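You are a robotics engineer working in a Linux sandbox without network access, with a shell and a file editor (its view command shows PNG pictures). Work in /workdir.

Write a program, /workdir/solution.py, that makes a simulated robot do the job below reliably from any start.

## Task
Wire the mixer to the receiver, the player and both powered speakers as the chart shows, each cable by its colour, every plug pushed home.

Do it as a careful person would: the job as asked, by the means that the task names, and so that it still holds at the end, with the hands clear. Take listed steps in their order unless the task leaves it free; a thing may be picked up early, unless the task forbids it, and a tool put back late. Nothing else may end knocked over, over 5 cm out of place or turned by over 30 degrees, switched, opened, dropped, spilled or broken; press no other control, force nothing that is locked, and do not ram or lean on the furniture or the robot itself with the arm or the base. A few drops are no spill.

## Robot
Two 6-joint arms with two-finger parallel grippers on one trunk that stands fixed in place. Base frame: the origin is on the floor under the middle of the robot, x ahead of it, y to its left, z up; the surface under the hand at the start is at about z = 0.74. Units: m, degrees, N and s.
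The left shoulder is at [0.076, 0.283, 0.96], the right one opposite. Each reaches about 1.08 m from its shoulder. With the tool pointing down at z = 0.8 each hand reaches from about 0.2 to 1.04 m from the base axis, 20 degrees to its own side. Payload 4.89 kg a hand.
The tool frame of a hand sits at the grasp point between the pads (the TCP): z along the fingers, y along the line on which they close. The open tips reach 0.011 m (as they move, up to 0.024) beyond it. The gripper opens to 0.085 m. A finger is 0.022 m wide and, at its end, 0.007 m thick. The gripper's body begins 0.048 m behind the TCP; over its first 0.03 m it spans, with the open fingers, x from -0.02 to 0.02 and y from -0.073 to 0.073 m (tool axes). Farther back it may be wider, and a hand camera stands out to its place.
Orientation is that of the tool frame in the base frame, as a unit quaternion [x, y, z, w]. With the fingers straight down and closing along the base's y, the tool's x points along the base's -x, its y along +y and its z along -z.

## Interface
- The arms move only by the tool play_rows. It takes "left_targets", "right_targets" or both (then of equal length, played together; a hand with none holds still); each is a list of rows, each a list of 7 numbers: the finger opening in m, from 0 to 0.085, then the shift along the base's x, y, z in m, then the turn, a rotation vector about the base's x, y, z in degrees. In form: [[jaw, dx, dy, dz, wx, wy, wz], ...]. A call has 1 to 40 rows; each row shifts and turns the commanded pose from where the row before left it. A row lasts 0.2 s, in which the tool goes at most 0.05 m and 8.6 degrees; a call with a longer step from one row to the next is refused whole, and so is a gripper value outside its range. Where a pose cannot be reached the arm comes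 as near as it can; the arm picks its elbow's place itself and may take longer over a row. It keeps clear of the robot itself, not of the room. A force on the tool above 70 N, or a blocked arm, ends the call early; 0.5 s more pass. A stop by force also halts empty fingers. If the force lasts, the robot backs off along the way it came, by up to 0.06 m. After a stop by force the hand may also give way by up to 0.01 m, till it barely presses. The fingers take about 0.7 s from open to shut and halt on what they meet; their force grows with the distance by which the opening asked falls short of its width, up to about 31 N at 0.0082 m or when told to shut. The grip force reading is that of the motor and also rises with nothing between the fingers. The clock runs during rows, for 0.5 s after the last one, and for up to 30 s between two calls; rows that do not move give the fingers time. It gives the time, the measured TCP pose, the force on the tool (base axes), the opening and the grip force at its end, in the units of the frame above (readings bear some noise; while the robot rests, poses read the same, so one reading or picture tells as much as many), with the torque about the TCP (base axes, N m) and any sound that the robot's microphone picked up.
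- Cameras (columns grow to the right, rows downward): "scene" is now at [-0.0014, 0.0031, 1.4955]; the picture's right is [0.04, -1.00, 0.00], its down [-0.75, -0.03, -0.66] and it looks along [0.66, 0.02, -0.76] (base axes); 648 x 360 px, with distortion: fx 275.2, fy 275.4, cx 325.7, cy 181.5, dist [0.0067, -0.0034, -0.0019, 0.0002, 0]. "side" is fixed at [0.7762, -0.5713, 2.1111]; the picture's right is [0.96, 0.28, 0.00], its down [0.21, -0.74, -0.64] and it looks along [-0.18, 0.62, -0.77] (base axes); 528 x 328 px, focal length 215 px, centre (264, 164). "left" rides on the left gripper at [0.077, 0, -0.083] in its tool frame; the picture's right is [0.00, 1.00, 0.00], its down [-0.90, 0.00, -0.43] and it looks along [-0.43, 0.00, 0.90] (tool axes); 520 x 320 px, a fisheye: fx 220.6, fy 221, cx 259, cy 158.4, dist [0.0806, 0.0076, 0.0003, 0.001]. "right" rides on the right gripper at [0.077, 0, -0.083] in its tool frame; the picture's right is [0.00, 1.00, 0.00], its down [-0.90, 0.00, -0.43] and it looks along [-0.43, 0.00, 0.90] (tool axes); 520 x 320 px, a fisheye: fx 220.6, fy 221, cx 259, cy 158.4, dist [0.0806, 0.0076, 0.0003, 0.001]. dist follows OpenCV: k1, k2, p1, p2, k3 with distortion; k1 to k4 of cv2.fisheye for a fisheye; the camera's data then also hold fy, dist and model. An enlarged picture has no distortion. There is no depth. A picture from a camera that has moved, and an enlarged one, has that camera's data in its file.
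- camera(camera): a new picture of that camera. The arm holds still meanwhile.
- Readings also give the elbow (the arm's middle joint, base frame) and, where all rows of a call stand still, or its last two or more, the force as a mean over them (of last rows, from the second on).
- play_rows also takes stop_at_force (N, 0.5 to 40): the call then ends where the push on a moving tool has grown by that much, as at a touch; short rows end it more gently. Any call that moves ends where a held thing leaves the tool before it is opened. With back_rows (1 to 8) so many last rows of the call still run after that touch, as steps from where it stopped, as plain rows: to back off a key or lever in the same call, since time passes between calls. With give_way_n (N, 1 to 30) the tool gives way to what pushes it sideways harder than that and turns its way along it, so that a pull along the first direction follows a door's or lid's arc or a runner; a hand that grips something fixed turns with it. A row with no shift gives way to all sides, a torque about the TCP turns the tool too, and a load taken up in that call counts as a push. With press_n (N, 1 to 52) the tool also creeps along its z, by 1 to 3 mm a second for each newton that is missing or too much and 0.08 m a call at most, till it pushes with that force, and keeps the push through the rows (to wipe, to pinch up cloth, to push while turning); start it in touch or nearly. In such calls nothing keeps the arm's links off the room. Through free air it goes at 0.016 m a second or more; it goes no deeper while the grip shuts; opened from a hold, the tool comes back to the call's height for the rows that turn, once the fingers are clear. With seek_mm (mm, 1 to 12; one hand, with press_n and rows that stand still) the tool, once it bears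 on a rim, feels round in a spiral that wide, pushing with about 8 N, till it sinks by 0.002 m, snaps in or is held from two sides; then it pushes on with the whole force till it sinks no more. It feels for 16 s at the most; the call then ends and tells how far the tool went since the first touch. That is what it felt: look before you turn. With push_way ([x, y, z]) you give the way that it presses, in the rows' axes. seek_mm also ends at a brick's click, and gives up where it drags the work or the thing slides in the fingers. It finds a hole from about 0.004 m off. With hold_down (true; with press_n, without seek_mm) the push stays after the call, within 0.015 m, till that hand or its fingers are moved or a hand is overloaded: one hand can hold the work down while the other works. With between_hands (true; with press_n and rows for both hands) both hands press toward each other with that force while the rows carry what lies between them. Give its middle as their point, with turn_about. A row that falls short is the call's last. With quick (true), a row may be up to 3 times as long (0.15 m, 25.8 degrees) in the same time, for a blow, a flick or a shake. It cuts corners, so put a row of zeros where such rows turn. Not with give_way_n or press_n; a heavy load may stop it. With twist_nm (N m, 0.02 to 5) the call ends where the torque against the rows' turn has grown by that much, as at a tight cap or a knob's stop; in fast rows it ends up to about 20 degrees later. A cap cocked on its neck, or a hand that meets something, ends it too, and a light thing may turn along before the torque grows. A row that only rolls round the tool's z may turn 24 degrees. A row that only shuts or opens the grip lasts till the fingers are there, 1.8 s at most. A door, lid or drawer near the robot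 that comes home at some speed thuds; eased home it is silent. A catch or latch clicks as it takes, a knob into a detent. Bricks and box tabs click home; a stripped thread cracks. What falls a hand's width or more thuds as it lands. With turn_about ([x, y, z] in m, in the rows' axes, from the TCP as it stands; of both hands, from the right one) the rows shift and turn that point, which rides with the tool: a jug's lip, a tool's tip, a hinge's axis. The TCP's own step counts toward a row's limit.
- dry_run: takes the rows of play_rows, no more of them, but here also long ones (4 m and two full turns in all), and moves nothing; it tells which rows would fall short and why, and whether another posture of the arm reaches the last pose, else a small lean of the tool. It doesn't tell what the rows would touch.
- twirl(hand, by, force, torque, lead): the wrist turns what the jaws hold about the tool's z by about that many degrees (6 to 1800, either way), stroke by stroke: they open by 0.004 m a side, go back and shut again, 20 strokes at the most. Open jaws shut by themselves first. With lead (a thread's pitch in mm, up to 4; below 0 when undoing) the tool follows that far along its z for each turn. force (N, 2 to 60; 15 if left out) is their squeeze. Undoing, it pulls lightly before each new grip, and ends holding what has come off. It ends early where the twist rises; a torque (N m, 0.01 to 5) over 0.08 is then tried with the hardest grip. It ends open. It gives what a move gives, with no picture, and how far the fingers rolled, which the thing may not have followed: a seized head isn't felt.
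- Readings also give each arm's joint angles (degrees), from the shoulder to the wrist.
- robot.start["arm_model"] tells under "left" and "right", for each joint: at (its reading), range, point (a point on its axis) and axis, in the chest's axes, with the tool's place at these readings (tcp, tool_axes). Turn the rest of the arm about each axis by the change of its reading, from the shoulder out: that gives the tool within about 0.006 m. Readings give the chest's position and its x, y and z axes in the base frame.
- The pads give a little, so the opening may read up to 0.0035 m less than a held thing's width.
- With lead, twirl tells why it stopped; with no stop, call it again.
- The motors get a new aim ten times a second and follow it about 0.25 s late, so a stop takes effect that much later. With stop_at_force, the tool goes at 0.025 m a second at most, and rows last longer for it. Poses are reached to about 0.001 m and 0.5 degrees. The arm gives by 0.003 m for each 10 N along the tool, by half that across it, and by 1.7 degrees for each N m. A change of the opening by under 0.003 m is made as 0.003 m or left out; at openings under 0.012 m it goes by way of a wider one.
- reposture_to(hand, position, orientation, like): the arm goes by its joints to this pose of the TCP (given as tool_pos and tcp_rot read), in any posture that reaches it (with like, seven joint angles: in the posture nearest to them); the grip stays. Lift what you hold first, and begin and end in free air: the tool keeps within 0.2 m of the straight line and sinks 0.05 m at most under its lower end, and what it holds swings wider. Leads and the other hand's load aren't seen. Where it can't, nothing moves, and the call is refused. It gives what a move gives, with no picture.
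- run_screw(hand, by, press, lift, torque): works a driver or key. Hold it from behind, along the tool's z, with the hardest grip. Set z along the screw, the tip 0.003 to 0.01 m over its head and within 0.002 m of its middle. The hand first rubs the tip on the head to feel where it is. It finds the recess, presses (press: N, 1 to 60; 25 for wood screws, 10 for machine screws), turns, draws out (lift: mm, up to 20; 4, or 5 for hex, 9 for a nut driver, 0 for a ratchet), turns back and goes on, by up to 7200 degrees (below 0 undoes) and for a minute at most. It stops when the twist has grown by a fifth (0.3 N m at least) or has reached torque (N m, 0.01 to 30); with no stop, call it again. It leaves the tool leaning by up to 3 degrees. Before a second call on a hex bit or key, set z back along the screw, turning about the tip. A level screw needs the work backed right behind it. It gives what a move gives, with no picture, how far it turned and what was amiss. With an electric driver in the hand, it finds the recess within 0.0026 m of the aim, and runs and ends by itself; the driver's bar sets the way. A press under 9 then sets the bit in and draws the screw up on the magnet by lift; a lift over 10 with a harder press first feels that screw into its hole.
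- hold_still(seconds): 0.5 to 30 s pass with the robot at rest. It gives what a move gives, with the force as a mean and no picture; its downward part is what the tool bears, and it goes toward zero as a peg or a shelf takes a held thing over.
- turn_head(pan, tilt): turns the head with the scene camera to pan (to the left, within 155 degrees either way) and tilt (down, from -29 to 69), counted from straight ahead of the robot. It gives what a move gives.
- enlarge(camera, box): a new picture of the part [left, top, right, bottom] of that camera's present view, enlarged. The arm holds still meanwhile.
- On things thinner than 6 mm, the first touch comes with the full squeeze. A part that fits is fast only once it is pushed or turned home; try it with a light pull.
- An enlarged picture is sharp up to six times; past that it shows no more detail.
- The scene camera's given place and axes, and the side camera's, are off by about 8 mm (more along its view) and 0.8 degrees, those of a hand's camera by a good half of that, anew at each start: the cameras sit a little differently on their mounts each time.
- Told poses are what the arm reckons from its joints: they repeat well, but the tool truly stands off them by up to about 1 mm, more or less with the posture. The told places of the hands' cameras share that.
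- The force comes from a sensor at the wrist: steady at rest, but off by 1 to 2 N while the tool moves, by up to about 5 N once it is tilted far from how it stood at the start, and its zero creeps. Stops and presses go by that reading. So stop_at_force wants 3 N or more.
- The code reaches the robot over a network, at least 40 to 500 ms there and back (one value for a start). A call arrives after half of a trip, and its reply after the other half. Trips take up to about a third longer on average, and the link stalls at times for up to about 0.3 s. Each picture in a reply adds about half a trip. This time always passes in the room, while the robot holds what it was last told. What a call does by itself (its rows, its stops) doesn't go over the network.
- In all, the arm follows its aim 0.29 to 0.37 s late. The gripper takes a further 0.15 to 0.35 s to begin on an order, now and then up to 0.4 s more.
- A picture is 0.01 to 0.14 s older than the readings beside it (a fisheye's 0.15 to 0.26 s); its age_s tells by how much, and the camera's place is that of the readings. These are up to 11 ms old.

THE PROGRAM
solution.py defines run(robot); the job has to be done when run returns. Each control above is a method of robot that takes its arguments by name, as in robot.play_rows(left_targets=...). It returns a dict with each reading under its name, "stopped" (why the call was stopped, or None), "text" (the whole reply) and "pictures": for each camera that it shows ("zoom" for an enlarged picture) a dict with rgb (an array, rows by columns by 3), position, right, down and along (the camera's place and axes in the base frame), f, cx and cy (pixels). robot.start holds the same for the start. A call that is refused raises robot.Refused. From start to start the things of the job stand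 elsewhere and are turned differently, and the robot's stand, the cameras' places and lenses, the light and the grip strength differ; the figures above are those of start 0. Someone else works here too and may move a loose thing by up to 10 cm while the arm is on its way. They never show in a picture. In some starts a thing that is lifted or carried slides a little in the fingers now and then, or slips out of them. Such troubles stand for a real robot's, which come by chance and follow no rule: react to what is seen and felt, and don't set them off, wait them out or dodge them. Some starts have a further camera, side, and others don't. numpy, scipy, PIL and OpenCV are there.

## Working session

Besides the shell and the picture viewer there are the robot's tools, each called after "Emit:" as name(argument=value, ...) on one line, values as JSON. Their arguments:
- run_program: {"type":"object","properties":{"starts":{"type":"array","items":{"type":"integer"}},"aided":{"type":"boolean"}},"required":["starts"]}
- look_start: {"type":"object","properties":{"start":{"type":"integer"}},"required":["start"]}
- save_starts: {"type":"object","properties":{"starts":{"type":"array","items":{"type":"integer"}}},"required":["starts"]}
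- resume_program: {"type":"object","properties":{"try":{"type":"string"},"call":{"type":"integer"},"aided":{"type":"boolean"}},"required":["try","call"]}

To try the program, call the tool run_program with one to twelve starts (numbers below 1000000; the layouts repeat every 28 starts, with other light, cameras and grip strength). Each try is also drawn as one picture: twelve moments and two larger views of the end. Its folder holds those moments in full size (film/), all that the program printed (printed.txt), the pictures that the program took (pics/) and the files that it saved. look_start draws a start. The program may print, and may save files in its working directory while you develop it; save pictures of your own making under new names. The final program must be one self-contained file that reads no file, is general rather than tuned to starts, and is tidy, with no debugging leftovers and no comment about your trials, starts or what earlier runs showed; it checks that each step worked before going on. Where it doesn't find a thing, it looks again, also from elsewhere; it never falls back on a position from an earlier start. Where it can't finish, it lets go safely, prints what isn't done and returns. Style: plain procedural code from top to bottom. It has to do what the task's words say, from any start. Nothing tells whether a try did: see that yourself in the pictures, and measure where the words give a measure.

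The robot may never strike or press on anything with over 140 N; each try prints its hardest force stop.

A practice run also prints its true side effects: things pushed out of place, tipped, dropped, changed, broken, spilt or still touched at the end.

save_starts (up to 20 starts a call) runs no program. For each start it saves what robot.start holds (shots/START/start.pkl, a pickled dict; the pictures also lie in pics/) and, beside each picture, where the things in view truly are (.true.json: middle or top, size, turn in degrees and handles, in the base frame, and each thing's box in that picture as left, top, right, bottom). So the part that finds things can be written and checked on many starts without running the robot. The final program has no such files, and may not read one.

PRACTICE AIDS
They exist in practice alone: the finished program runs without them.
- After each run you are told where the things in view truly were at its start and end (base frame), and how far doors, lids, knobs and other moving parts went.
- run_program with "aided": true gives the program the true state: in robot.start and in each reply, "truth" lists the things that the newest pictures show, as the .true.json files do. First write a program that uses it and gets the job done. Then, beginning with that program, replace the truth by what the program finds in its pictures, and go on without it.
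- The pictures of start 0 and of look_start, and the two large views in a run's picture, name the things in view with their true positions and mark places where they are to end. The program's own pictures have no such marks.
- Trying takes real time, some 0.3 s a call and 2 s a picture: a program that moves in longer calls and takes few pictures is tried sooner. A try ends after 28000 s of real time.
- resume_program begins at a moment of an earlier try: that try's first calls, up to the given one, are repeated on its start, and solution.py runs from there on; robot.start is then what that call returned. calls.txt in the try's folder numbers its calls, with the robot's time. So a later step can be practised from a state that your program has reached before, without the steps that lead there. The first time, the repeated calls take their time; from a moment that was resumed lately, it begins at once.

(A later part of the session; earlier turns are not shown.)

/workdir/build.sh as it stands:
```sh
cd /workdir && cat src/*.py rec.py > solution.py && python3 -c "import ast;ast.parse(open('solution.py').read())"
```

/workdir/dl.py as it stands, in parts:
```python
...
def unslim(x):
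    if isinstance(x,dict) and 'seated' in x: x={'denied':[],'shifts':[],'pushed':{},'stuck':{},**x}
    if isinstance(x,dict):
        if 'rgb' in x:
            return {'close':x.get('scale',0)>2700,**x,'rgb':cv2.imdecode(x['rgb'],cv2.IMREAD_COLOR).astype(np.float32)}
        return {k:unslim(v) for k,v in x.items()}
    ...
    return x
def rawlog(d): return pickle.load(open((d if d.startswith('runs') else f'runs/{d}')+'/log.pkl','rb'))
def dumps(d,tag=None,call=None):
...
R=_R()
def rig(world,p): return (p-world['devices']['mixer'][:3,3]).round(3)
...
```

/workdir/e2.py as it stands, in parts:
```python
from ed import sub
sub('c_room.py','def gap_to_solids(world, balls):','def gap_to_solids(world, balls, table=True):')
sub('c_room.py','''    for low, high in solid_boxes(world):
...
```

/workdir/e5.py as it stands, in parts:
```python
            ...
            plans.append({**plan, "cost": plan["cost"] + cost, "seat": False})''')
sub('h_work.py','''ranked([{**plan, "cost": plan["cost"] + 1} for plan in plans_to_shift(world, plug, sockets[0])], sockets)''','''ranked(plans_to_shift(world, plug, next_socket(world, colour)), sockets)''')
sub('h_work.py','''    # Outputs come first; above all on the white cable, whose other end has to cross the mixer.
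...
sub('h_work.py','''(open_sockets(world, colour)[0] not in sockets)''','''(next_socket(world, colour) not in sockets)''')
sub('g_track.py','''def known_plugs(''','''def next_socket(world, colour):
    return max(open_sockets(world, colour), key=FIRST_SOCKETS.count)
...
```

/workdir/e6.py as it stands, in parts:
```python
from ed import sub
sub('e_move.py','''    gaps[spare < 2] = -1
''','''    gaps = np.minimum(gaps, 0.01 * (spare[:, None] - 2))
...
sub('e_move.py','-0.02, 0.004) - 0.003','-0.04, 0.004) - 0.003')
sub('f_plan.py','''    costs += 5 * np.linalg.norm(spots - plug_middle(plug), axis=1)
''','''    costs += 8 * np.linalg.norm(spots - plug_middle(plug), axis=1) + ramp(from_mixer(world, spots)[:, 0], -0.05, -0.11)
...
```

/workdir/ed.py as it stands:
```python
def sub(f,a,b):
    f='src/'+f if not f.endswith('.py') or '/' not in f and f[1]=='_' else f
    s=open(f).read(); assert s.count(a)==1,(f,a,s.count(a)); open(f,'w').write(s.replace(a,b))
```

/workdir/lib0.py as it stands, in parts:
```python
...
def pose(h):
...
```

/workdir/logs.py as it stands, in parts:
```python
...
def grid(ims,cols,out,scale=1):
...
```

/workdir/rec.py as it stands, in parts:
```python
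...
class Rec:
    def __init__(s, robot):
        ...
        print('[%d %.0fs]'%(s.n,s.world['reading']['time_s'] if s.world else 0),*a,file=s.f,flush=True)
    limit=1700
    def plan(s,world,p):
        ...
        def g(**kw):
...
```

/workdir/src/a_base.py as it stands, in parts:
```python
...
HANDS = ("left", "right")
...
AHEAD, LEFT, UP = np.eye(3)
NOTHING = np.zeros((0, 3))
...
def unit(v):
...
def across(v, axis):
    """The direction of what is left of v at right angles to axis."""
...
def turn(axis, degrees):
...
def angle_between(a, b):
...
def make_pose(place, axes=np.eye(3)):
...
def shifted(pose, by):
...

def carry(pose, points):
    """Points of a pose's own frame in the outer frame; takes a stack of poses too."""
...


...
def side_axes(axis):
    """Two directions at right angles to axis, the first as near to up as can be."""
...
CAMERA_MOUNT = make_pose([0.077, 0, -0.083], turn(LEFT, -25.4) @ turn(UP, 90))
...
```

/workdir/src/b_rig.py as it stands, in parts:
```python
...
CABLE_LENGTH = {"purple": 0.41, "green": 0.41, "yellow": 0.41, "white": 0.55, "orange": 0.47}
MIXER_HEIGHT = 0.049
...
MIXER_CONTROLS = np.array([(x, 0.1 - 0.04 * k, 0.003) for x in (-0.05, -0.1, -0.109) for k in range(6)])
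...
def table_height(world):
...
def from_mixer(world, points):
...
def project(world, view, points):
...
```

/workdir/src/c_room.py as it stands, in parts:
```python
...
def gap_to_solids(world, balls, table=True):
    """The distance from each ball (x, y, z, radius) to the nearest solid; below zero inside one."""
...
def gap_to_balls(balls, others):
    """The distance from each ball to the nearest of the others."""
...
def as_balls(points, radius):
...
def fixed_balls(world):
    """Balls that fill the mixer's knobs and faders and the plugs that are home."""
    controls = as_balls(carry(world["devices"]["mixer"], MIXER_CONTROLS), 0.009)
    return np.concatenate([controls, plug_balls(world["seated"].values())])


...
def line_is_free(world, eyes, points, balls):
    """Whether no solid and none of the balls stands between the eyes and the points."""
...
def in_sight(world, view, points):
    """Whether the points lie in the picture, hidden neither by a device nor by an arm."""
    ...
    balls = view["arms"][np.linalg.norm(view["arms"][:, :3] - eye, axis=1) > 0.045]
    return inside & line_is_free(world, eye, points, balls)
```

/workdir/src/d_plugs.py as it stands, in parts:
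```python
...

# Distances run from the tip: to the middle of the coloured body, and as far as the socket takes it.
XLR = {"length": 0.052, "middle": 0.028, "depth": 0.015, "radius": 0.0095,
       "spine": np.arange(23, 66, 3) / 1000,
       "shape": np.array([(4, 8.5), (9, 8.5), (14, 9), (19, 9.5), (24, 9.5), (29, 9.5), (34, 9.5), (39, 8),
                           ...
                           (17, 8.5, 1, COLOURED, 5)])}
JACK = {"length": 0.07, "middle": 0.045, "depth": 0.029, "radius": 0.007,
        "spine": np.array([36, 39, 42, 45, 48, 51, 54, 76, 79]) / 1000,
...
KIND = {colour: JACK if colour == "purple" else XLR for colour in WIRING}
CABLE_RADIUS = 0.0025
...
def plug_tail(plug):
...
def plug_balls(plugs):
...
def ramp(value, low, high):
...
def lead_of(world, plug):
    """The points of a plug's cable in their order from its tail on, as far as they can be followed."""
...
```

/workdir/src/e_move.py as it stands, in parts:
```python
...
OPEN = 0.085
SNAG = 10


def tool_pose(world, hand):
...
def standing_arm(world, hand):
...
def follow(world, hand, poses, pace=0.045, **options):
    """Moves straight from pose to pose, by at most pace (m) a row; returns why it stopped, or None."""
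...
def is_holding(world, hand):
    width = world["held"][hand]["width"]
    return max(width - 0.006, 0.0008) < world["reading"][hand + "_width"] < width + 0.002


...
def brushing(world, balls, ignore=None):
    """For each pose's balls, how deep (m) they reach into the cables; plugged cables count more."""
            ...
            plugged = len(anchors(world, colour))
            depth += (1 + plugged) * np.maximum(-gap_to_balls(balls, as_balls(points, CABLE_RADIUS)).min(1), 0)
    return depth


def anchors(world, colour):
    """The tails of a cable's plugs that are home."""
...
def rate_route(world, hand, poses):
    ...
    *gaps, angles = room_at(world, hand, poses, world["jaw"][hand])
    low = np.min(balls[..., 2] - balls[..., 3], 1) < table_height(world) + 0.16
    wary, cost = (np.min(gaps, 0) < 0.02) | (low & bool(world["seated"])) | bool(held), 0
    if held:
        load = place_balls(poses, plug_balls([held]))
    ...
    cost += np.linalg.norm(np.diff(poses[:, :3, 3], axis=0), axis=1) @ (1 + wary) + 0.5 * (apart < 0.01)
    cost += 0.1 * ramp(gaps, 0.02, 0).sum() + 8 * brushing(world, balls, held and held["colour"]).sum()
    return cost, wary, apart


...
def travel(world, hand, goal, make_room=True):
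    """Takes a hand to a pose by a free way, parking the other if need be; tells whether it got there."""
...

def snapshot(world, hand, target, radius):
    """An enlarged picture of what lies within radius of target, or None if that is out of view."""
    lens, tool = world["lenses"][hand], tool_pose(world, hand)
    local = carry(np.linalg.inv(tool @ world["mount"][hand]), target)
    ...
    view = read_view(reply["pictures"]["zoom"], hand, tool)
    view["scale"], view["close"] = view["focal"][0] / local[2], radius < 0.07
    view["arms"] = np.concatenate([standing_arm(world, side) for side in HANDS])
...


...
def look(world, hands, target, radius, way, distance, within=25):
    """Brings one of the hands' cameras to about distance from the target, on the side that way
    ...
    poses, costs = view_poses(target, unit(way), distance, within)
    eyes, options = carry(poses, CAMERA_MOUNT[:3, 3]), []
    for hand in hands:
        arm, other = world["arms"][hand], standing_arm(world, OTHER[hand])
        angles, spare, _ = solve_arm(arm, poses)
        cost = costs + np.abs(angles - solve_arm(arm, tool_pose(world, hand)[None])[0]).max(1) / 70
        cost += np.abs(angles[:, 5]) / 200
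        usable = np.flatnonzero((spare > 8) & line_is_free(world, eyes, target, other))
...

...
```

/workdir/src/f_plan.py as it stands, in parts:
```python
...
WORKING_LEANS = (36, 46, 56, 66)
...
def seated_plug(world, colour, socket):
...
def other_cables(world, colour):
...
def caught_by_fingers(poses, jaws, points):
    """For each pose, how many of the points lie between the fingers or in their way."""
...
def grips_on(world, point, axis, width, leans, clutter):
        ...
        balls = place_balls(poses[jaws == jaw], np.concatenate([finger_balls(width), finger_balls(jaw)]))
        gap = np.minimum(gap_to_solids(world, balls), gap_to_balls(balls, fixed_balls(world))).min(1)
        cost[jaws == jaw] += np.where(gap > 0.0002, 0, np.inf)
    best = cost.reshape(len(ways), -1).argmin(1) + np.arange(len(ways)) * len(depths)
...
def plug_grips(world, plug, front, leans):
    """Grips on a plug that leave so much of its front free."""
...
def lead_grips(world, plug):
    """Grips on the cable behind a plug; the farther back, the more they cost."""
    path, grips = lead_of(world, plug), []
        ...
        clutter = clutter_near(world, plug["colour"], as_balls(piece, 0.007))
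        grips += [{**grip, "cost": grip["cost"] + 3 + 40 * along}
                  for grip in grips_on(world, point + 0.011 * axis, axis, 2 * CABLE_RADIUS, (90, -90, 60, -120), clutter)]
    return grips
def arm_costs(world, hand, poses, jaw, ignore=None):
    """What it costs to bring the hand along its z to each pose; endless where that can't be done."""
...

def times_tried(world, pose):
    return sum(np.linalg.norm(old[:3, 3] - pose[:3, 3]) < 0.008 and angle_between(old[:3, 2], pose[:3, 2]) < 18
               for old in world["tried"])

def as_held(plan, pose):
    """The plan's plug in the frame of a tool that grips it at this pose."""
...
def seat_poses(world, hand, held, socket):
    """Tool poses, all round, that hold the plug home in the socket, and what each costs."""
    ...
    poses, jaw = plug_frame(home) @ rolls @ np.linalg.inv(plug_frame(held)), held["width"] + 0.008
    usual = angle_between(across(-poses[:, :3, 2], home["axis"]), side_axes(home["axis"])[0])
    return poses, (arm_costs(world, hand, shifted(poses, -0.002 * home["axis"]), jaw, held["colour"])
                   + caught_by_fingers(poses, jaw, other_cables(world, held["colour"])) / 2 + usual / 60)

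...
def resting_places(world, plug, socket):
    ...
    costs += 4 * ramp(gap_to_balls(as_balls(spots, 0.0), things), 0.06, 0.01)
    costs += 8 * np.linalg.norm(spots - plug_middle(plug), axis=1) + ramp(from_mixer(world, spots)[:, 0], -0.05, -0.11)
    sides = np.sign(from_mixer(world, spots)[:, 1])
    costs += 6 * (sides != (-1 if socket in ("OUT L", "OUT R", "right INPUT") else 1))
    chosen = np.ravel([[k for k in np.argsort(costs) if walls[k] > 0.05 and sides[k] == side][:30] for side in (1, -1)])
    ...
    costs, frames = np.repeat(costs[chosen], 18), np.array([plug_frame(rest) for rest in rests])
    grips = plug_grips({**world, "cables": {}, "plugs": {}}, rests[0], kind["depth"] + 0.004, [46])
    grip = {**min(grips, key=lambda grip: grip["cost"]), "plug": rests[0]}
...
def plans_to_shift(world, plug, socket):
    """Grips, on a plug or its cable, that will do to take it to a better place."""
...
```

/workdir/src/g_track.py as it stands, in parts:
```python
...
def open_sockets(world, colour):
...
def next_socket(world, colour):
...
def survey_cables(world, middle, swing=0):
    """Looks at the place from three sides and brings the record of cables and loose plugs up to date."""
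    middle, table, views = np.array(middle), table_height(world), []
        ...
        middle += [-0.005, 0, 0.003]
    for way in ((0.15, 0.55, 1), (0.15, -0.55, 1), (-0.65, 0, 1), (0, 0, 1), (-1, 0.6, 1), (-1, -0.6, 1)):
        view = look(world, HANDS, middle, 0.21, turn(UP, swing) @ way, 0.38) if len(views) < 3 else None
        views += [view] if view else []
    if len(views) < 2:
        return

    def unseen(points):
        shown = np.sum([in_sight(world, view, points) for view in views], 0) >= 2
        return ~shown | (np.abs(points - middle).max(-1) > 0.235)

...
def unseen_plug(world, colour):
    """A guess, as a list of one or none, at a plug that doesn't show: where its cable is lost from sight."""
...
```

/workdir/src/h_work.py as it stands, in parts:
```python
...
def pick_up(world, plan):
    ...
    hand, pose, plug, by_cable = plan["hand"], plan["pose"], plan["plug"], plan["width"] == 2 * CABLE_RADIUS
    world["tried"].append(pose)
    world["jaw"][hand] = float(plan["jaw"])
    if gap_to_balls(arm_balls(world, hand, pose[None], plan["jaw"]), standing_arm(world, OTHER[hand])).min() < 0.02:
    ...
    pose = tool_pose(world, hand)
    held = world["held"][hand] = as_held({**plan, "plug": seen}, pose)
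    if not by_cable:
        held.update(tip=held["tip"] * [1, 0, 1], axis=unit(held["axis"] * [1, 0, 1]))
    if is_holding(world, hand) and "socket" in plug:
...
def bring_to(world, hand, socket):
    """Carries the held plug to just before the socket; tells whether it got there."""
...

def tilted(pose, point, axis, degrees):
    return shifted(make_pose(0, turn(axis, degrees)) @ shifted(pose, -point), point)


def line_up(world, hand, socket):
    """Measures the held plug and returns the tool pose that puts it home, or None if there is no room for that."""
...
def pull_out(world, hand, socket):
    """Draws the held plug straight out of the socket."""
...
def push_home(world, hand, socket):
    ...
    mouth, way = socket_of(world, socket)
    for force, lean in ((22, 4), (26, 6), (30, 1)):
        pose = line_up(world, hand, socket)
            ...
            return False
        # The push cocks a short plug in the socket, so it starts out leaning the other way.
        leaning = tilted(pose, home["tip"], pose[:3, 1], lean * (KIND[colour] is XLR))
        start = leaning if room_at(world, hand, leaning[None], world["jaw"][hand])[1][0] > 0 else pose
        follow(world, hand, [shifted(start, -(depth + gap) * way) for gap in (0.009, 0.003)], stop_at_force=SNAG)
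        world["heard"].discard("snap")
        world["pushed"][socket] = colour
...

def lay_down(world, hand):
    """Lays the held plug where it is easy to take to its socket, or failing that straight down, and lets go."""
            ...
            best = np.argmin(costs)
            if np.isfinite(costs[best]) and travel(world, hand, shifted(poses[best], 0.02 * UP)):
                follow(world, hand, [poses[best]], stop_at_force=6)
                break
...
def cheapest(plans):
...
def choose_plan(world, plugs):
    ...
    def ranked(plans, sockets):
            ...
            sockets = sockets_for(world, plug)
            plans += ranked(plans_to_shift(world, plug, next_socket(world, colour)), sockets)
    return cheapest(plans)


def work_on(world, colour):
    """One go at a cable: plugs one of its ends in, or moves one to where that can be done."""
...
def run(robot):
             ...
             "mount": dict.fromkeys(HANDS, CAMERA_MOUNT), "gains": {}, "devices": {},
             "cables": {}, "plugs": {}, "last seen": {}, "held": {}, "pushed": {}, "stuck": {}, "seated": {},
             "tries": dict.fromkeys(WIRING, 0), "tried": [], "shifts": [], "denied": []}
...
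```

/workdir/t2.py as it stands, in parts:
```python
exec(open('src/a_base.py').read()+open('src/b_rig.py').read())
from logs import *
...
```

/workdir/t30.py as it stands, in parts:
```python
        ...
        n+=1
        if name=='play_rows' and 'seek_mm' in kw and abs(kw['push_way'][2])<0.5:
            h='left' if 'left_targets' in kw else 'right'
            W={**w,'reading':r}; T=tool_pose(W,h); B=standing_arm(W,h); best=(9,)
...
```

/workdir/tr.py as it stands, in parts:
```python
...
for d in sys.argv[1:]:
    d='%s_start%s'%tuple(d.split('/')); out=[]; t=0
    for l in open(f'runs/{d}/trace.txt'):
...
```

View /workdir/v/a.png

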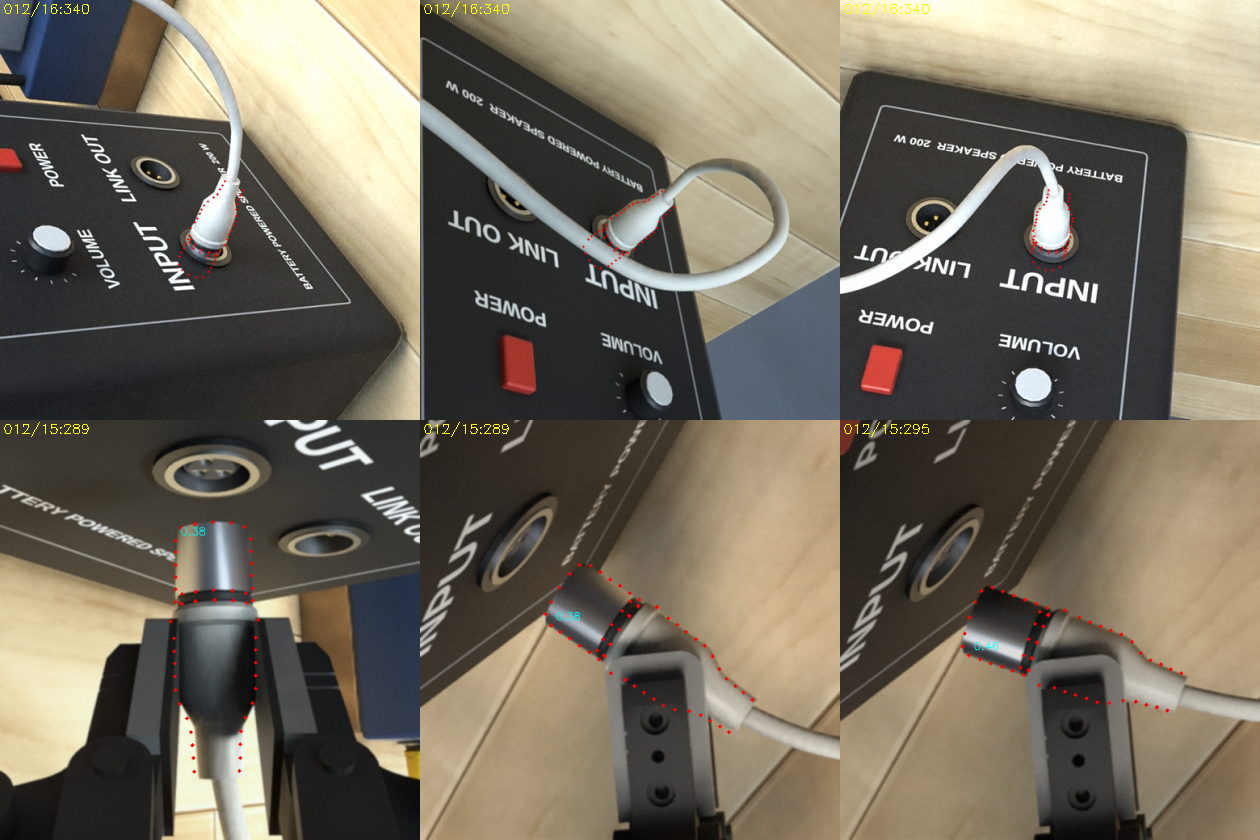

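```bash
cd /workdir && cat > t31.py <<'EOF'
# where the fingers shut, drawn on the survey before
exec(open('dl.py').read()); np.set_printoptions(precision=3,suppress=True,linewidth=200); ims=[]
for a in sys.argv[1:]:
    r_,call,c=a.split(':'); run_='%s_start%s'%tuple(r_.split('/')); n=0; d=None
    for name,kw,r in rawlog(run_):
        if name=='dump':
            if kw['tag']=='survey' and kw['call']<=int(call): d=kw
            continue
        if name=='start': continue
        n+=1
        if n>int(call) and name=='play_rows':
            h='left' if 'left_targets' in kw else 'right'
            if kw[h+'_targets'][0][0]==0: break
    d=unslim(d); w=d['world']; w['reading']=r; T=tool_pose(w,h); mid=carry(T,[0,0,0.012])
    P=w['plugs'][c] or unseen_plug(w,c); path=lead_of(w,P[0])
    for v in d['views']:
        m=project(w,v,mid); s=300/(0.16*v['scale']); M=np.array([[s,0,150-s*m[0]],[0,s,150-s*m[1]]])
        im=cv2.warpAffine((255*(v['rgb']/255)**0.7).astype(np.uint8),M,(300,300))
        f=lambda p:(project(w,v,np.array(p))*s+M[:,2]).astype(int)
        for q in f(w['cables'][c]): cv2.circle(im,tuple(q.tolist()),1,(0,0,0),-1)
        cv2.polylines(im,[f(path)],False,(0,255,255),1)
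        for y in(-.012,.012): cv2.polylines(im,[f(carry(T,[[-.011,y,-.012],[-.011,y,.024],[.011,y,.024],[.011,y,-.012]]))],False,(255,0,0),1)
        cv2.putText(im,a+' %d'%in_sight(w,v,mid[None])[0],(3,13),0,0.45,(255,255,0),1); ims.append(im)
grid(ims,3,'v/a.png')
EOF
python3 t31.py 012/4:97:purple 012/4:186:purple 012/2:90:purple 012/2:121:purple
```

```text
(no output)
```

View /workdir/v/a.png

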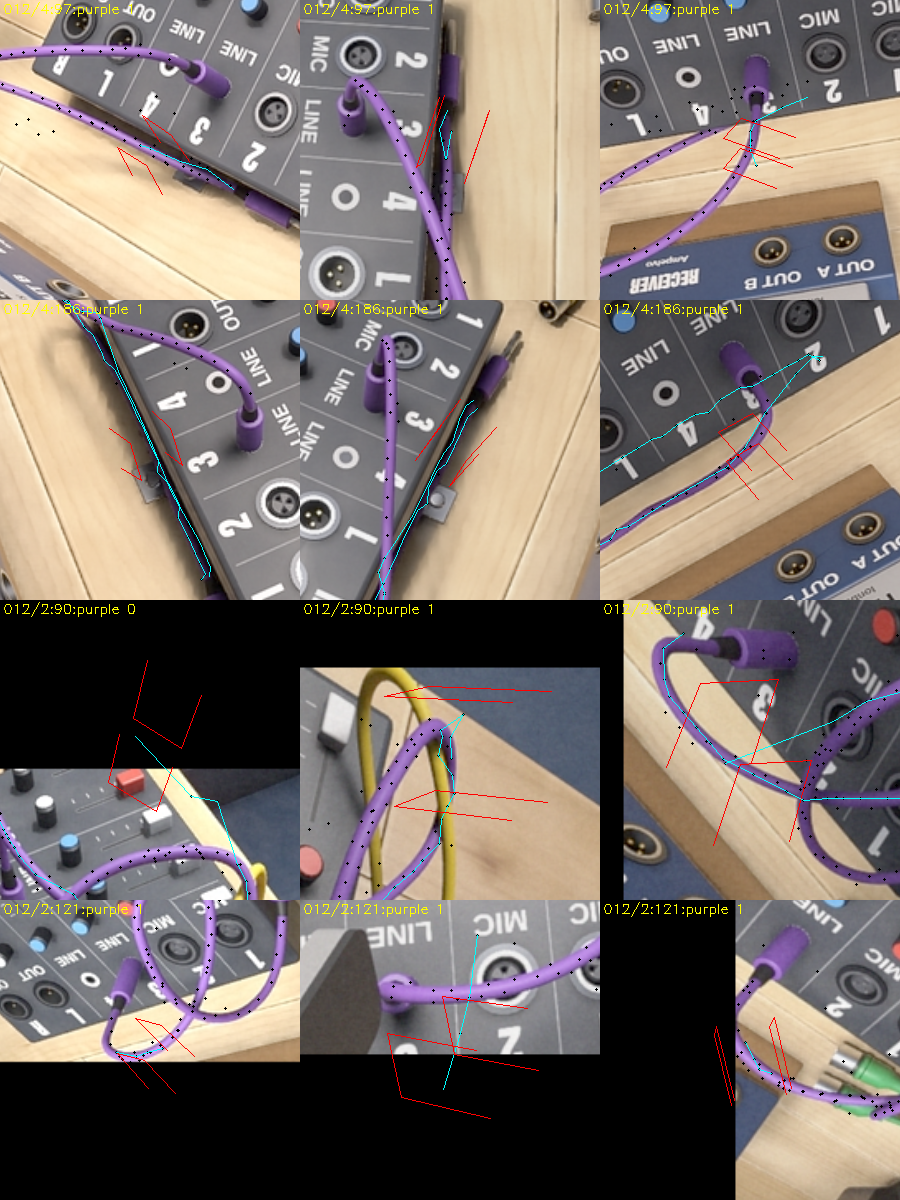

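```bash
cd /workdir && python3 - <<'EOF'
exec(open('dl.py').read())
d=[x for x in dumps('012_start13','review')][0]; v=d['views'][0]; print(v['rgb'].shape)
im=(255*(v['rgb']/255)**0.6).astype(np.uint8); n=im.shape[0]; im=cv2.resize(im[:int(n*.6),:int(n*.75)],(750,600),interpolation=cv2.INTER_CUBIC)
grid([im],1,'v/a.png')
EOF
python3 t15.py 012/13:396:404 | cut -c1-190
```

```text
(520, 520, 3)
012/13:396:404
396 right 3 0.027 [  9.8   0.8 -43.3] [ 0.8 -0.4  0.3] [0.6059, 0.0283, 0.8436] [1.6, -0.2, -0.4] 0.0267 [39.4, 42.0, 0.0, 102.6, 178.2, 123.6, 75.5] 
397 right 18 0.027 [  -4.2 -107.3  165.4] [22.6 15.3 55.1] [0.602, -0.0786, 1.0089] [1.9, -1.2, 2.1] 0.0267 [6.2, 12.2, 0.0, 114.8, 152.5, 52.5, 9.9] 
398 right 3 0.085 [0. 0. 0.] [0. 0. 0.] [0.602, -0.0786, 1.0091] [1.9, -1.2, 2.0] 0.0853 [6.2, 12.2, 0.0, 114.8, 152.5, 52.5, 9.9] 
400 left 9 0.085 [ -83.6 -154.4   26.6] [ 30.6 -15.8  19.3] [0.5181, 0.1147, 1.022] [2.5, -1.1, 1.8] 0.0853 [22.5, -0.1, 0.0, 127.0, 165.1, 96.4, 46.9] 
402 left 17 0.085 [-118.1  445.3   78. ] [ 9.6 38.1 -1.3] [0.3998, 0.5591, 1.1007] [0.7, -0.4, 1.7] 0.0853 [-43.6, -20.6, 0.0, 112.8, 92.2, 90.1, -23.8] 
403 right 19 0.085 [-202.  -481.4   91. ] [-33.6  26.  -27.7] [0.4001, -0.5588, 1.1013] [1.4, 0.8, -0.6] 0.0853 [-43.6, -20.5, 0.0, 112.7, 92.0, 90.0, -23.7] 
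```

View /workdir/v/a.png

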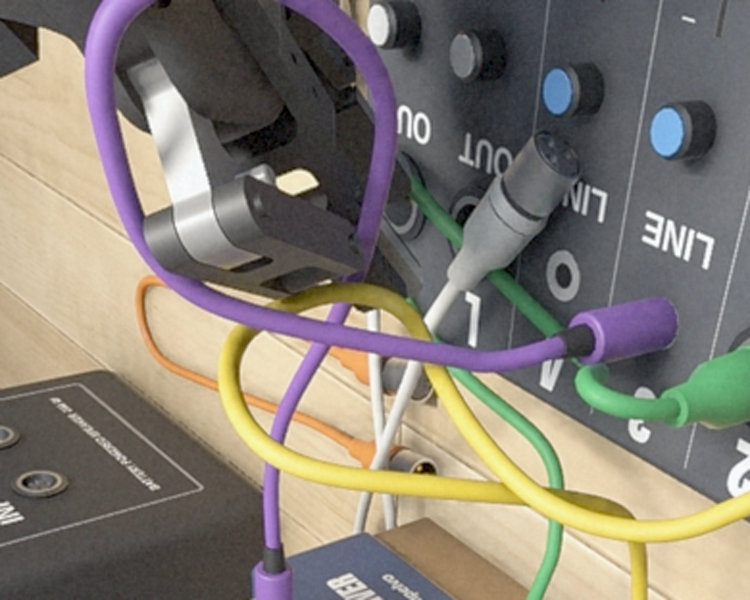

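```bash
cd /workdir && cat > t32.py <<'EOF'
exec(open('dl.py').read()); np.set_printoptions(precision=3,suppress=True,linewidth=200)
import glob
for d in sorted(glob.glob('runs/%s_start*'%sys.argv[1])):
    n=0; w=None; prev=None
    for name,kw,r in rawlog(d):
        if name=='dump': w=kw['world']; continue
        if name=='start': continue
        n+=1
        if name=='play_rows' and kw.get('stop_at_force')==6 and r['stopped']:
            h='left' if 'left_targets' in kw else 'right'; rows=np.array(kw[h+'_targets'])
            left=np.linalg.norm(np.array(prev[h+'_tool_pos'])+rows[:,1:4].sum(0)-r[h+'_tool_pos'])
            if rows[0,0]>0 and left>0.004:
                W={**w,'reading':r}; T=tool_pose(W,h); B=standing_arm(W,h); g=gap_to_solids(W,B); k=g.argmin(); f=gap_to_balls(B,fixed_balls(W)); p=gap_to_balls(B,plug_balls(itertools.chain(*W['plugs'].values())))
                F=np.array(r[h+'_ft_force'])-prev[h+'_ft_force']; M=np.array(r[h+'_torque'])-prev[h+'_torque']
                print(d[14:],n,'left %.0f'%(left*1000),'solid',k,round(g[k]*1000,1),rig(W,B[k,:3]),'fixed %.0f plug %.1f'%(f.min()*1000,p.min()*1000),'F',F.round(1),'at',(np.cross(F,M)/(F@F)@T[:3,:3]).round(2),T[:3,2].round(1))
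        if name=='play_rows': prev=r
EOF
python3 t32.py 012
```

```text
1 81 left 9 solid 21 3.6 [-0.02   0.132 -0.009] fixed 30 plug 3.2 F [ 0.   0.5 -0.4] at [-0.03 -0.04  0.13] [-0.5 -0.2 -0.8]
1 93 left 4 solid 1 3.0 [-0.023  0.152 -0.045] fixed 33 plug -3.6 F [-0.1  0.5 -0.3] at [-0.04  0.   -0.14] [-0.4 -0.7 -0.6]
1 163 left 7 solid 19 4.0 [ 0.18   0.081 -0.012] fixed 81 plug 3.5 F [-0.7  0.5 -0.5] at [-0.   -0.01 -0.04] [ 0.2 -0.4 -0.9]
13 65 left 21 solid 7 1.2 [ 0.041  0.115 -0.001] fixed 66 plug 46.9 F [-0.2  0.2  0.5] at [-0.06 -0.09 -0.01] [ 0.3 -0.3 -0.9]
13 83 left 20 solid 1 11.2 [-0.017  0.165 -0.037] fixed 47 plug -1.5 F [-0.6 -0.5  1.5] at [-0.01  0.   -0.04] [-0.4 -0.8 -0.6]
13 100 left 9 solid 7 2.3 [ 0.043  0.108 -0.002] fixed 80 plug 50.8 F [0.3 0.  0.6] at [ 0.06 -0.04 -0.03] [-0.1 -0.2 -1. ]
13 167 left 4 solid 19 5.1 [ 0.116  0.176 -0.043] fixed 127 plug -0.4 F [-0.4 -0.3  1.1] at [ 0.02  0.04 -0.01] [-0.1  0.3 -0.9]
15 94 left 11 solid 21 10.5 [ 0.01   0.139 -0.014] fixed 50 plug -5.1 F [ 0.7 -0.4  1.5] at [ 0.08 -0.09 -0.01] [-0.3 -0.1 -1. ]
16 136 left 4 solid 12 2.7 [0.147 0.079 0.011] fixed 56 plug 20.7 F [-0.1  0.  -0.1] at [ 0.11  0.17 -0.41] [ 0.6 -0.6 -0.5]
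16 176 left 4 solid 19 4.7 [ 0.078  0.175 -0.044] fixed 76 plug -1.0 F [0.2 0.5 0.7] at [-0.04 -0.01 -0.01] [ 0.3 -0.6 -0.7]
2 148 left 5 solid 14 2.7 [0.032 0.123 0.003] fixed 46 plug 40.0 F [0.1 0.7 0.8] at [ 0.02 -0.03  0.01] [-0.3 -0.6 -0.7]
4 153 left 6 solid 18 4.4 [ 0.042 -0.054  0.002] fixed 58 plug 85.0 F [0.3 0.8 2.1] at [-0.01 -0.02  0.  ] [-0.2  0.1 -1. ]
4 339 left 8 solid 19 7.1 [-0.065 -0.188 -0.041] fixed 70 plug -1.1 F [ 0.6  0.1 -1. ] at [-0.03  0.05 -0.03] [ 0.3  0.5 -0.8]
```

```bash
cd /workdir && cp -r src src_v012 && cat > e1.py <<'EOF'
from ed import sub
# stubs
sub('c_room.py','''    """Balls that fill the mixer's knobs and faders and the plugs that are home."""
    controls = as_balls(carry(world["devices"]["mixer"], MIXER_CONTROLS), 0.009)
    return np.concatenate([controls, plug_balls(world["seated"].values())])''',
'''    """Balls that fill the mixer's knobs and faders, the plugs that are home and the stiff start of their cables."""
    controls, plugs = as_balls(carry(world["devices"]["mixer"], MIXER_CONTROLS), 0.009), world["seated"].values()
    stubs = [as_balls(plug_tail(plug) - np.outer([0.004, 0.01, 0.016], plug["axis"]), 0.0035) for plug in plugs]
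    return np.concatenate([controls, plug_balls(plugs), *stubs])''')
# wary zone
sub('e_move.py','''    low = np.min(balls[..., 2] - balls[..., 3], 1) < table_height(world) + 0.16
    wary, cost = (np.min(gaps, 0) < 0.02) | (low & bool(world["seated"])) | bool(held), 0
''','''    low = np.all(np.abs(from_mixer(world, balls[..., :3])) - balls[..., 3:] < CABLE_ZONE, -1).any(1)
    wary, cost = (np.min(gaps, 0) < 0.02) | (low & bool(world["seated"])) | bool(held), 0
    wary |= brushing(world, balls + [0, 0, 0, 0.015]) > 0
''')
sub('e_move.py','''SNAG = 10
''','''SNAG = 10
CABLE_ZONE = (0.2, 0.38, 0.11)
''')
sub('e_move.py','''            depth += (1 + plugged) * np.maximum(-gap_to_balls(balls, as_balls(points, CABLE_RADIUS)).min(1), 0)''',
'''            gap = gap_to_balls(balls, as_balls(points, CABLE_RADIUS * (1 + plugged / 2))).min(1)
            depth += (1 + plugged) * np.maximum(-gap, 0)''')
sub('e_move.py','8 * brushing(world, balls, held and held["colour"]).sum()','12 * brushing(world, balls, held and held["colour"]).sum()')
# cables in the line of sight
sub('e_move.py','''    eyes, options = carry(poses, CAMERA_MOUNT[:3, 3]), []
''','''    eyes, options = carry(poses, CAMERA_MOUNT[:3, 3]), []
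    if radius < CLOSE:
        cables = np.concatenate([NOTHING, *world["cables"].values()]) - target
        along = unit(eyes - target) @ cables.T
        costs += 0.25 * np.sum((along > 0.025) & (np.sum(cables ** 2, 1) - along ** 2 < 0.016 ** 2), 1)
''')
sub('e_move.py','radius < 0.07','radius < CLOSE')
sub('e_move.py','''looking

def snapshot''','''looking

CLOSE = 0.07


def snapshot''')
# four views
sub('g_track.py','''from three sides''','''from four sides''')
sub('g_track.py','''    for way in ((0.15, 0.55, 1), (0.15, -0.55, 1), (-0.65, 0, 1), (0, 0, 1), (-1, 0.6, 1), (-1, -0.6, 1)):
        view = look(world, HANDS, middle, 0.21, turn(UP, swing) @ way, 0.38) if len(views) < 3 else None
        views += [view] if view else []
    if len(views) < 2:
        return
''','''    for x, y in ((0.05, 0.6), (0.5, 0), (0.05, -0.6), (-0.65, 0), (0, 0), (-1, 0.6), (-1, -0.6)):
        view = look(world, HANDS, middle, 0.22, turn(UP, swing) @ (x, y, 1), 0.39) if len(views) < 4 else None
        views += [view] if view else []
    if len(views) < 2:
        return
    world["views"] = views
''')
sub('g_track.py','''        shown = np.sum([in_sight(world, view, points) for view in views], 0) >= 2
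        return ~shown | (np.abs(points - middle).max(-1) > 0.235)''','''        return (times_shown(world, points) < 2) | (np.abs(points - middle).max(-1) > 0.235)''')
sub('c_room.py','''    return inside & line_is_free(world, eye, points, balls)
''','''    return inside & line_is_free(world, eye, points, balls)


def times_shown(world, points):
    """In how many pictures of the last look at the cables each point is in sight."""
    return np.sum([in_sight(world, view, points) for view in world["views"]], 0)
''')
sub('f_plan.py','''        grips += [{**grip, "cost": grip["cost"] + 3 + 40 * along}
''','''        extra = 3 + 40 * along + 5 * np.mean(times_shown(world, piece[2:-2]) < 3)
        grips += [{**grip, "cost": grip["cost"] + extra}
''')
sub('f_plan.py','the farther back, the more they cost','the farther back and the less well seen, the more they cost')
sub('f_plan.py','''        gap = np.minimum(gap_to_solids(world, balls), gap_to_balls(balls, fixed_balls(world))).min(1)
        cost[jaws == jaw] += np.where(gap > 0.0002, 0, np.inf)''','''        gap = np.minimum(gap_to_solids(world, balls, table=False), gap_to_balls(balls, fixed_balls(world))).min(1)
        height = np.min(balls[..., 2] - balls[..., 3], 1) - table_height(world)
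        cost[jaws == jaw] += np.where((gap > 0.001) & (height > 0.0002), 2 * ramp(gap, 0.005, 0.001), np.inf)''')
# seat poses lean as they will in the push
sub('f_plan.py','''    usual = angle_between(across(-poses[:, :3, 2], home["axis"]), side_axes(home["axis"])[0])
    return poses, (arm_costs(world, hand, shifted(poses, -0.002 * home["axis"]), jaw, held["colour"])
                   + caught_by_fingers(poses, jaw, other_cables(world, held["colour"])) / 2 + usual / 60)''',
'''    poses = poses @ tilted(np.eye(4), held["tip"], LEFT, KIND[held["colour"]]["cocking"])
    sides = across(-poses[:, :3, 2], home["axis"])
    costs = arm_costs(world, hand, shifted(poses, -0.002 * home["axis"]), jaw, held["colour"])
    costs += caught_by_fingers(poses, jaw, other_cables(world, held["colour"])) / 2 + times_tried(world, poses) / 2
    for anchor in anchors(world, held["colour"]):
        costs += ramp(sides @ (anchor - home["tip"]), 0, 0.3)
    return poses, costs + angle_between(sides, side_axes(home["axis"])[0]) / 60''')
sub('f_plan.py','''def times_tried(world, pose):
    return sum(np.linalg.norm(old[:3, 3] - pose[:3, 3]) < 0.008 and angle_between(old[:3, 2], pose[:3, 2]) < 18
               for old in world["tried"])''','''def times_tried(world, poses):
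    return sum((np.linalg.norm(old[:3, 3] - poses[..., :3, 3], axis=-1) < 0.008)
               & (angle_between(old[:3, 2], poses[..., :3, 2]) < 18) for old in world["tried"])''')
sub('h_work.py','''def tilted(pose, point, axis, degrees):
    return shifted(make_pose(0, turn(axis, degrees)) @ shifted(pose, -point), point)


''','')
sub('a_base.py','''def carry(pose''','''def tilted(pose, point, axis, degrees):
    return shifted(make_pose(0, turn(axis, degrees)) @ shifted(pose, -point), point)


def carry(pose''')
sub('d_plugs.py','''# Distances run from the tip: to the middle of the coloured body, and as far as the socket takes it.
XLR = {"length": 0.052, "middle": 0.028, "depth": 0.015, "radius": 0.0095,''','''# Distances run from the tip: to the middle of the coloured body, and as far as the socket takes it.
# The push cocks a short plug in its socket by some degrees, so it starts out leaning the other way.
XLR = {"length": 0.052, "middle": 0.028, "depth": 0.015, "radius": 0.0095, "cocking": 4,''')
sub('d_plugs.py','"depth": 0.029, "radius": 0.007,','"depth": 0.029, "radius": 0.007, "cocking": 0,')
sub('h_work.py','''((22, 4), (26, 6), (30, 1))''','''((22, 1), (26, 1.5), (30, 0.25))''')
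sub('h_work.py','''        # The push cocks a short plug in the socket, so it starts out leaning the other way.
        leaning = tilted(pose, home["tip"], pose[:3, 1], lean * (KIND[colour] is XLR))''','''        world["tried"].append(pose)
        leaning = tilted(pose, home["tip"], pose[:3, 1], lean * KIND[colour]["cocking"])''')
sub('h_work.py','''        follow(world, hand, [shifted(start, -(depth + gap) * way) for gap in (0.009, 0.003)], stop_at_force=SNAG)
''','''        approach = [shifted(start, -(depth + gap) * way) for gap in (0.009, 0.003)]
        if follow(world, hand, approach, stop_at_force=SNAG):
            world["tried"] += [pose] * 3
            pull_out(world, hand, socket)
            bring_to(world, hand, socket)
            continue
''')
sub('e_move.py','''    width = world["held"][hand]["width"]
    return max(width - 0.006, 0.0008) < world["reading"][hand + "_width"] < width + 0.002''','''    held = world["held"][hand]
    most = 2 * KIND[held["colour"]]["radius"] + 0.002
    return max(held["width"] - 0.006, 0.0008) < world["reading"][hand + "_width"] < most''')
# fishing
sub('h_work.py','''            if np.isfinite(costs[best]) and travel(world, hand, shifted(poses[best], 0.02 * UP)):
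''','''            over = shifted(poses[best], hoist(world, plug, poses[best, :3, 3]) * UP)
            if np.isfinite(costs[best]) and travel(world, hand, over):
''')
sub('h_work.py','''def lay_down(world''','''def hoist(world, plug, place):
    """How high over a place to bring a plug first: enough to draw up an unseen one, as far as its cable allows."""
    if "lead" not in plug:
        return 0.02
    heights = np.arange(0.03, max(CABLE_LENGTH[plug["colour"]] - plug["lead"], 0) + 0.08, 0.01)
    for anchor in anchors(world, plug["colour"]):
        heights = heights[np.linalg.norm(place + heights[:, None] * UP - anchor, axis=1) < 0.85 * plug["lead"]]
    return max(heights, default=0.05)


def lay_down(world''')
sub('f_plan.py''',''' + ramp(from_mixer(world, spots)[:, 0], -0.05, -0.11)
    sides = np.sign(from_mixer(world, spots)[:, 1])
''','''
    ahead, sides = from_mixer(world, spots)[:, 0], np.sign(from_mixer(world, spots)[:, 1])
    costs += ramp(ahead, -0.05, -0.11) + 8 * ramp(ahead, 0.04, -0.11) * (from_mixer(world, plug["tip"])[0] < -0.19)
''')
sub('h_work.py','''            plans += ranked(plans_to_shift(world, plug, next_socket(world, colour)), sockets)
''','''            plans += ranked(plans_to_shift(world, plug, next_socket(world, colour)), sockets)
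    if cheapest(plans)["cost"] > 25:
        for plug in unseen_plug(world, colour):
            plans += ranked(plans_to_shift(world, plug, next_socket(world, colour)), open_sockets(world, colour))
''')
sub('h_work.py','"cables": {}, "plugs": {},','"views": [], "cables": {}, "plugs": {},')
EOF
python3 e1.py; sed -i 's/limit=1700/limit=2600/' rec.py; sed -i "s/'denied':\[\],/'denied':[],'views':[],'tried':[],/" dl.py
cat > t25.py <<'EOF'
exec(open('dl.py').read()); R.quiet=True
O=[('purple','LINE 3'),('purple','LINE OUT'),('green','OUT B'),('green','MIC 2'),('green','OUT B'),('yellow','OUT A'),('yellow','MIC 1'),('yellow','OUT A'),('white','OUT L'),('white','left INPUT'),('orange','OUT R'),('orange','right INPUT')]
ALL=len(sys.argv)>1
for run_ in sorted(glob.glob('runs/012*')):
    w=unslim([kw['world'] for n,kw,_ in rawlog(run_) if n=='dump'][0]); w['cables']={}; w['plugs']={}; out=[]
    if ALL: w['seated']={s:seated_plug(w,c,s) for c,s in O}
    for c,s in O:
            w['seated'].pop(s,None)
            p={'colour':c,'tip':carry(w['devices']['mixer'],[0,0.3,KIND[c]['radius']-MIXER_HEIGHT]),'axis':AHEAD}; o=''
            for h in HANDS:
                for lean in WORKING_LEANS:
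                    g={**min(plug_grips(w,p,KIND[c]['depth']+0.004,[lean]),key=lambda g:g['cost']),'plug':p}
                    x=seat_poses(w,h,as_held(g,g['pose']),s)[1].min(); o+='-' if np.isinf(x) else str(min(9,int(x)))
                o+='/'
            out.append(o[:-1]); w['seated'][s]=seated_plug(w,c,s)
    print(run_[14:].ljust(2),w['devices']['mixer'][:2,3].round(2),' '.join(out))
print([s for c,s in O])
EOF
python3 t25.py; python3 t25.py all | head -5
```

```text
0  [0.58 0.03] 0001/0002 0000/0000 -200/-000 0000/0001 -200/-000 --00/--00 0000/0001 --00/--00 0001/0000 112-/-22- 0001/0000 0012/0116
1  [0.63 0.03] 0001/0001 0000/0000 -210/-000 0000/0001 -210/-000 --00/--00 0000/0001 --00/--00 0001/0000 111-/--4- 0001/0000 2112/0115
11 [0.68 0.03] 0001/0001 0000/0000 -300/-000 0000/0001 -310/-000 --00/--00 0000/0001 --00/--00 0001/0000 011-/---- 0001/0000 -424/0114
13 [0.63 0.08] 0001/0002 0000/0000 -400/-000 0000/0001 -410/-000 --00/--00 0000/0001 --11/--00 0001/0001 111-/---- 0001/0000 0002/001-
15 [ 0.53 -0.02] 0001/0002 0000/0001 -100/-000 0000/0001 -100/-000 --00/--00 0000/0001 --00/--00 0001/0000 012-/000- 0001/0001 1112/0114
16 [0.68 0.08] 0001/0002 0000/0000 -700/-000 0000/0001 -710/-000 --00/--00 0000/0001 --11/--00 0001/0001 111-/---- 0001/0000 2112/0017
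17 [ 0.58 -0.02] 0001/0001 0000/0001 -100/-000 0000/0001 -100/-010 --00/--00 0000/0001 --00/--00 0001/0000 012-/111- 0001/0000 3112/0113
18 [0.63 0.08] 0001/0002 0000/0000 -500/-000 0000/0001 -510/-000 --00/--00 0000/0001 --11/--00 0001/0001 1117/---- 0001/0000 0002/001-
2  [ 0.53 -0.07] 0001/0001 0000/0001 -100/-011 0001/0001 -100/-011 --00/--00 0001/0001 --00/--00 0001/0001 011-/000- 1001/0001 -212/0012
20 [0.63 0.13] 0001/0003 0000/0000 -800/-000 0000/0001 -811/-000 --01/--00 0000/0001 --11/--00 0001/0001 1113/---- 0001/0001 0002/000-
4  [0.68 0.13] 0001/0003 0001/0000 --00/-000 0000/0002 --11/-000 --01/--00 0000/0001 --21/--00 0001/0001 1114/---- 0001/0001 0002/000-
6  [ 0.73 -0.02] 0001/0001 0000/0000 -300/-011 0000/0001 -310/-011 --00/--00 0000/0001 --00/--00 0001/0000 0114/---- 0001/0000 ----/0112
['LINE 3', 'LINE OUT', 'OUT B', 'MIC 2', 'OUT B', 'OUT A', 'MIC 1', 'OUT A', 'OUT L', 'left INPUT', 'OUT R', 'right INPUT']
0  [0.58 0.03] 0001/000- 0000/0000 -200/-000 1003/100- -200/-000 --00/--00 0000/0001 --00/--00 000-/0003 112-/-22- 0001/0000 0012/0116
1  [0.63 0.03] 0001/0001 0000/0000 -210/-000 1003/100- -210/-000 --00/--00 0000/0001 --00/--00 000-/0003 111-/--4- 0001/0000 2112/0115
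11 [0.68 0.03] 0001/0001 0000/0000 -311/-000 0003/100- -311/-000 --00/--00 0000/0001 --00/--00 000-/0003 011-/---- 0001/0000 -424/0114
13 [0.63 0.08] 0001/000- 0000/0000 -411/-000 0003/100- -411/-000 --11/--00 0000/0001 --11/--00 0007/0003 111-/---- 0001/0001 0002/001-
15 [ 0.53 -0.02] 0001/000- 0000/0001 -100/-000 1003/1005 -100/-000 --00/--00 0000/0001 --00/--00 000-/0003 012-/000- 0001/0001 1112/0114
```

```bash
cd /workdir && python3 - <<'EOF'
from ed import sub
sub('f_plan.py','kind["depth"] + 0.004, [46])','kind["depth"] + 0.004, [56])')
EOF
sh build.sh; cat fake.py | head -50; timeout 560 python3 fake.py 2>&1 | tail -12; python3 t23.py 012/6:236:yellow 012/13:63:purple 012/17:95:purple 012/1:78:purple
```

```text
# smoke test: a fake robot that obeys rows and replays stored pictures
exec(open('dl.py').read()); np.set_printoptions(precision=3,suppress=True)
from t16 import state
run_='010_start3'; L=[kw for n,kw,_ in rawlog(run_) if n=='dump']; d=unslim(L[0]); w=d['world']
w.update(heard=set(),tries=dict.fromkeys(WIRING,0),tried=[],plugs={},cables={}); w['jaw']=dict.fromkeys(HANDS,OPEN)
class Fake:
    n=0; t=0
    def play_rows(s,**kw):
        h='left' if 'left_targets' in kw else 'right'; rows=np.array(kw[h+'_targets']); assert len(rows)<=40 and np.isfinite(rows).all()
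        assert np.linalg.norm(rows[:,1:4],axis=1).max()<=0.05 and np.linalg.norm(rows[:,4:],axis=1).max()<=8.6 and 0<=rows[0,0]<=0.085
        P=tool_pose(w,h)
        for r in rows: P=nudged(P,np.r_[r[1:4],np.radians(r[4:])]); s.t+=max(0.2,np.linalg.norm(r[1:4])/0.022 if 'stop_at_force' in kw else 0)
        s.t+=1
        if 'seek_mm' in kw: P=shifted(P,0.01*np.array(kw['push_way']))
        r=dict(w['reading']); r[h+'_tool_pos']=P[:3,3]; r[h+'_tcp_rot']=Rotation.from_matrix(P[:3,:3]).as_quat(); r['stopped']=None
        r[h+'_width']=rows[0,0] or 0.0145; r['text']='heard: snap' if 'press_n' in kw and 'seek_mm' not in kw else ''; r['time_s']=s.t; return r
w['robot']=Fake(); k=[0]
def snapshot(world,hand,target,radius):
    k[0]+=radius>0.07; return {**d['views'][k[0]%3],'close':False}
_m=match_plug
def match_plug(world,view,plug,*a): return {**_m(world,view,plug,*a),'tip':plug['tip'],'axis':plug['axis'],'quality':0.5}
R.limit=700
R.say=lambda *a: a[0] in ('survey','held','check','reached','shut','pushed','rocked') or print('[%d %d]'%(w['robot'].t,time.process_time()),*a)
wire_up(w)
[580 155] direct 18.8
GO green OUTB+MIC2 L 18.8 66 [ 0.12   0.115 -0.04 ] [-0.5 -0.9  0. ] [ 0.01 -0.47 -0.88] 0.025
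[632 160] face green [0.03 0.2  0.05] True None
[635 161] face green [0.03 0.2  0.05] True None
[657 161] laid [-0.132  0.402 -0.037] [-0.77 -0.64  0.  ] True
[696 178] face green [ 0.119  0.116 -0.037] True None
[703 179] face green [ 0.155  0.096 -0.036] True None
[703 179] direct inf
ASIDE green OUTB+MIC2 L 22.4 90 [ 0.119  0.116 -0.037] [-0.5 -0.9  0.1] [-0.04 -0.06 -1.  ] 0.032
[733 183] laid [ 0.151  0.192 -0.037] [ 0.77 -0.64  0.  ] True
[772 184] review LINE 3 0.02 9.0
[772 185] review LINE OUT 0.0 30.2
012/6:236:yellow 236 [(0, 22)] direct inf cpu 1.8 DRAG yellow OUTA L 19.1 60 [-0.213  0.127 -0.074] [-0.7  0.  -0.7] [-0.07 -0.43 -0.9 ] 0.024
     grip [-0.117  0.121  0.012] -> [ 0.055  0.264 -0.044] [ 0.4  0.6 -0.7] 10.9
012/13:63:purple 63 [(np.float64(0.47), 30)] direct inf cpu 2.3 DRAG purple LINEOUT L 11.0 90 [-0.061  0.14  -0.047] [-1.   0.1 -0.3] [ 0.51 -0.1  -0.86] 0.024
     grip [ 0.077  0.115 -0.008] -> [-0.093  0.225 -0.043] [-0.9  0.3 -0.3] 3.5
012/17:95:purple 95 [(np.float64(0.51), 11)] direct inf cpu 1.4 NO PLAN
012/1:78:purple 78 [(np.float64(0.59), 44)] direct 5.8 cpu 0.1 GO purple LINEOUT L 5.8 46 [-0.063  0.154 -0.048] [-0.9  0.3 -0.4] [-0.47 -0.24 -0.85] 0.02
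```

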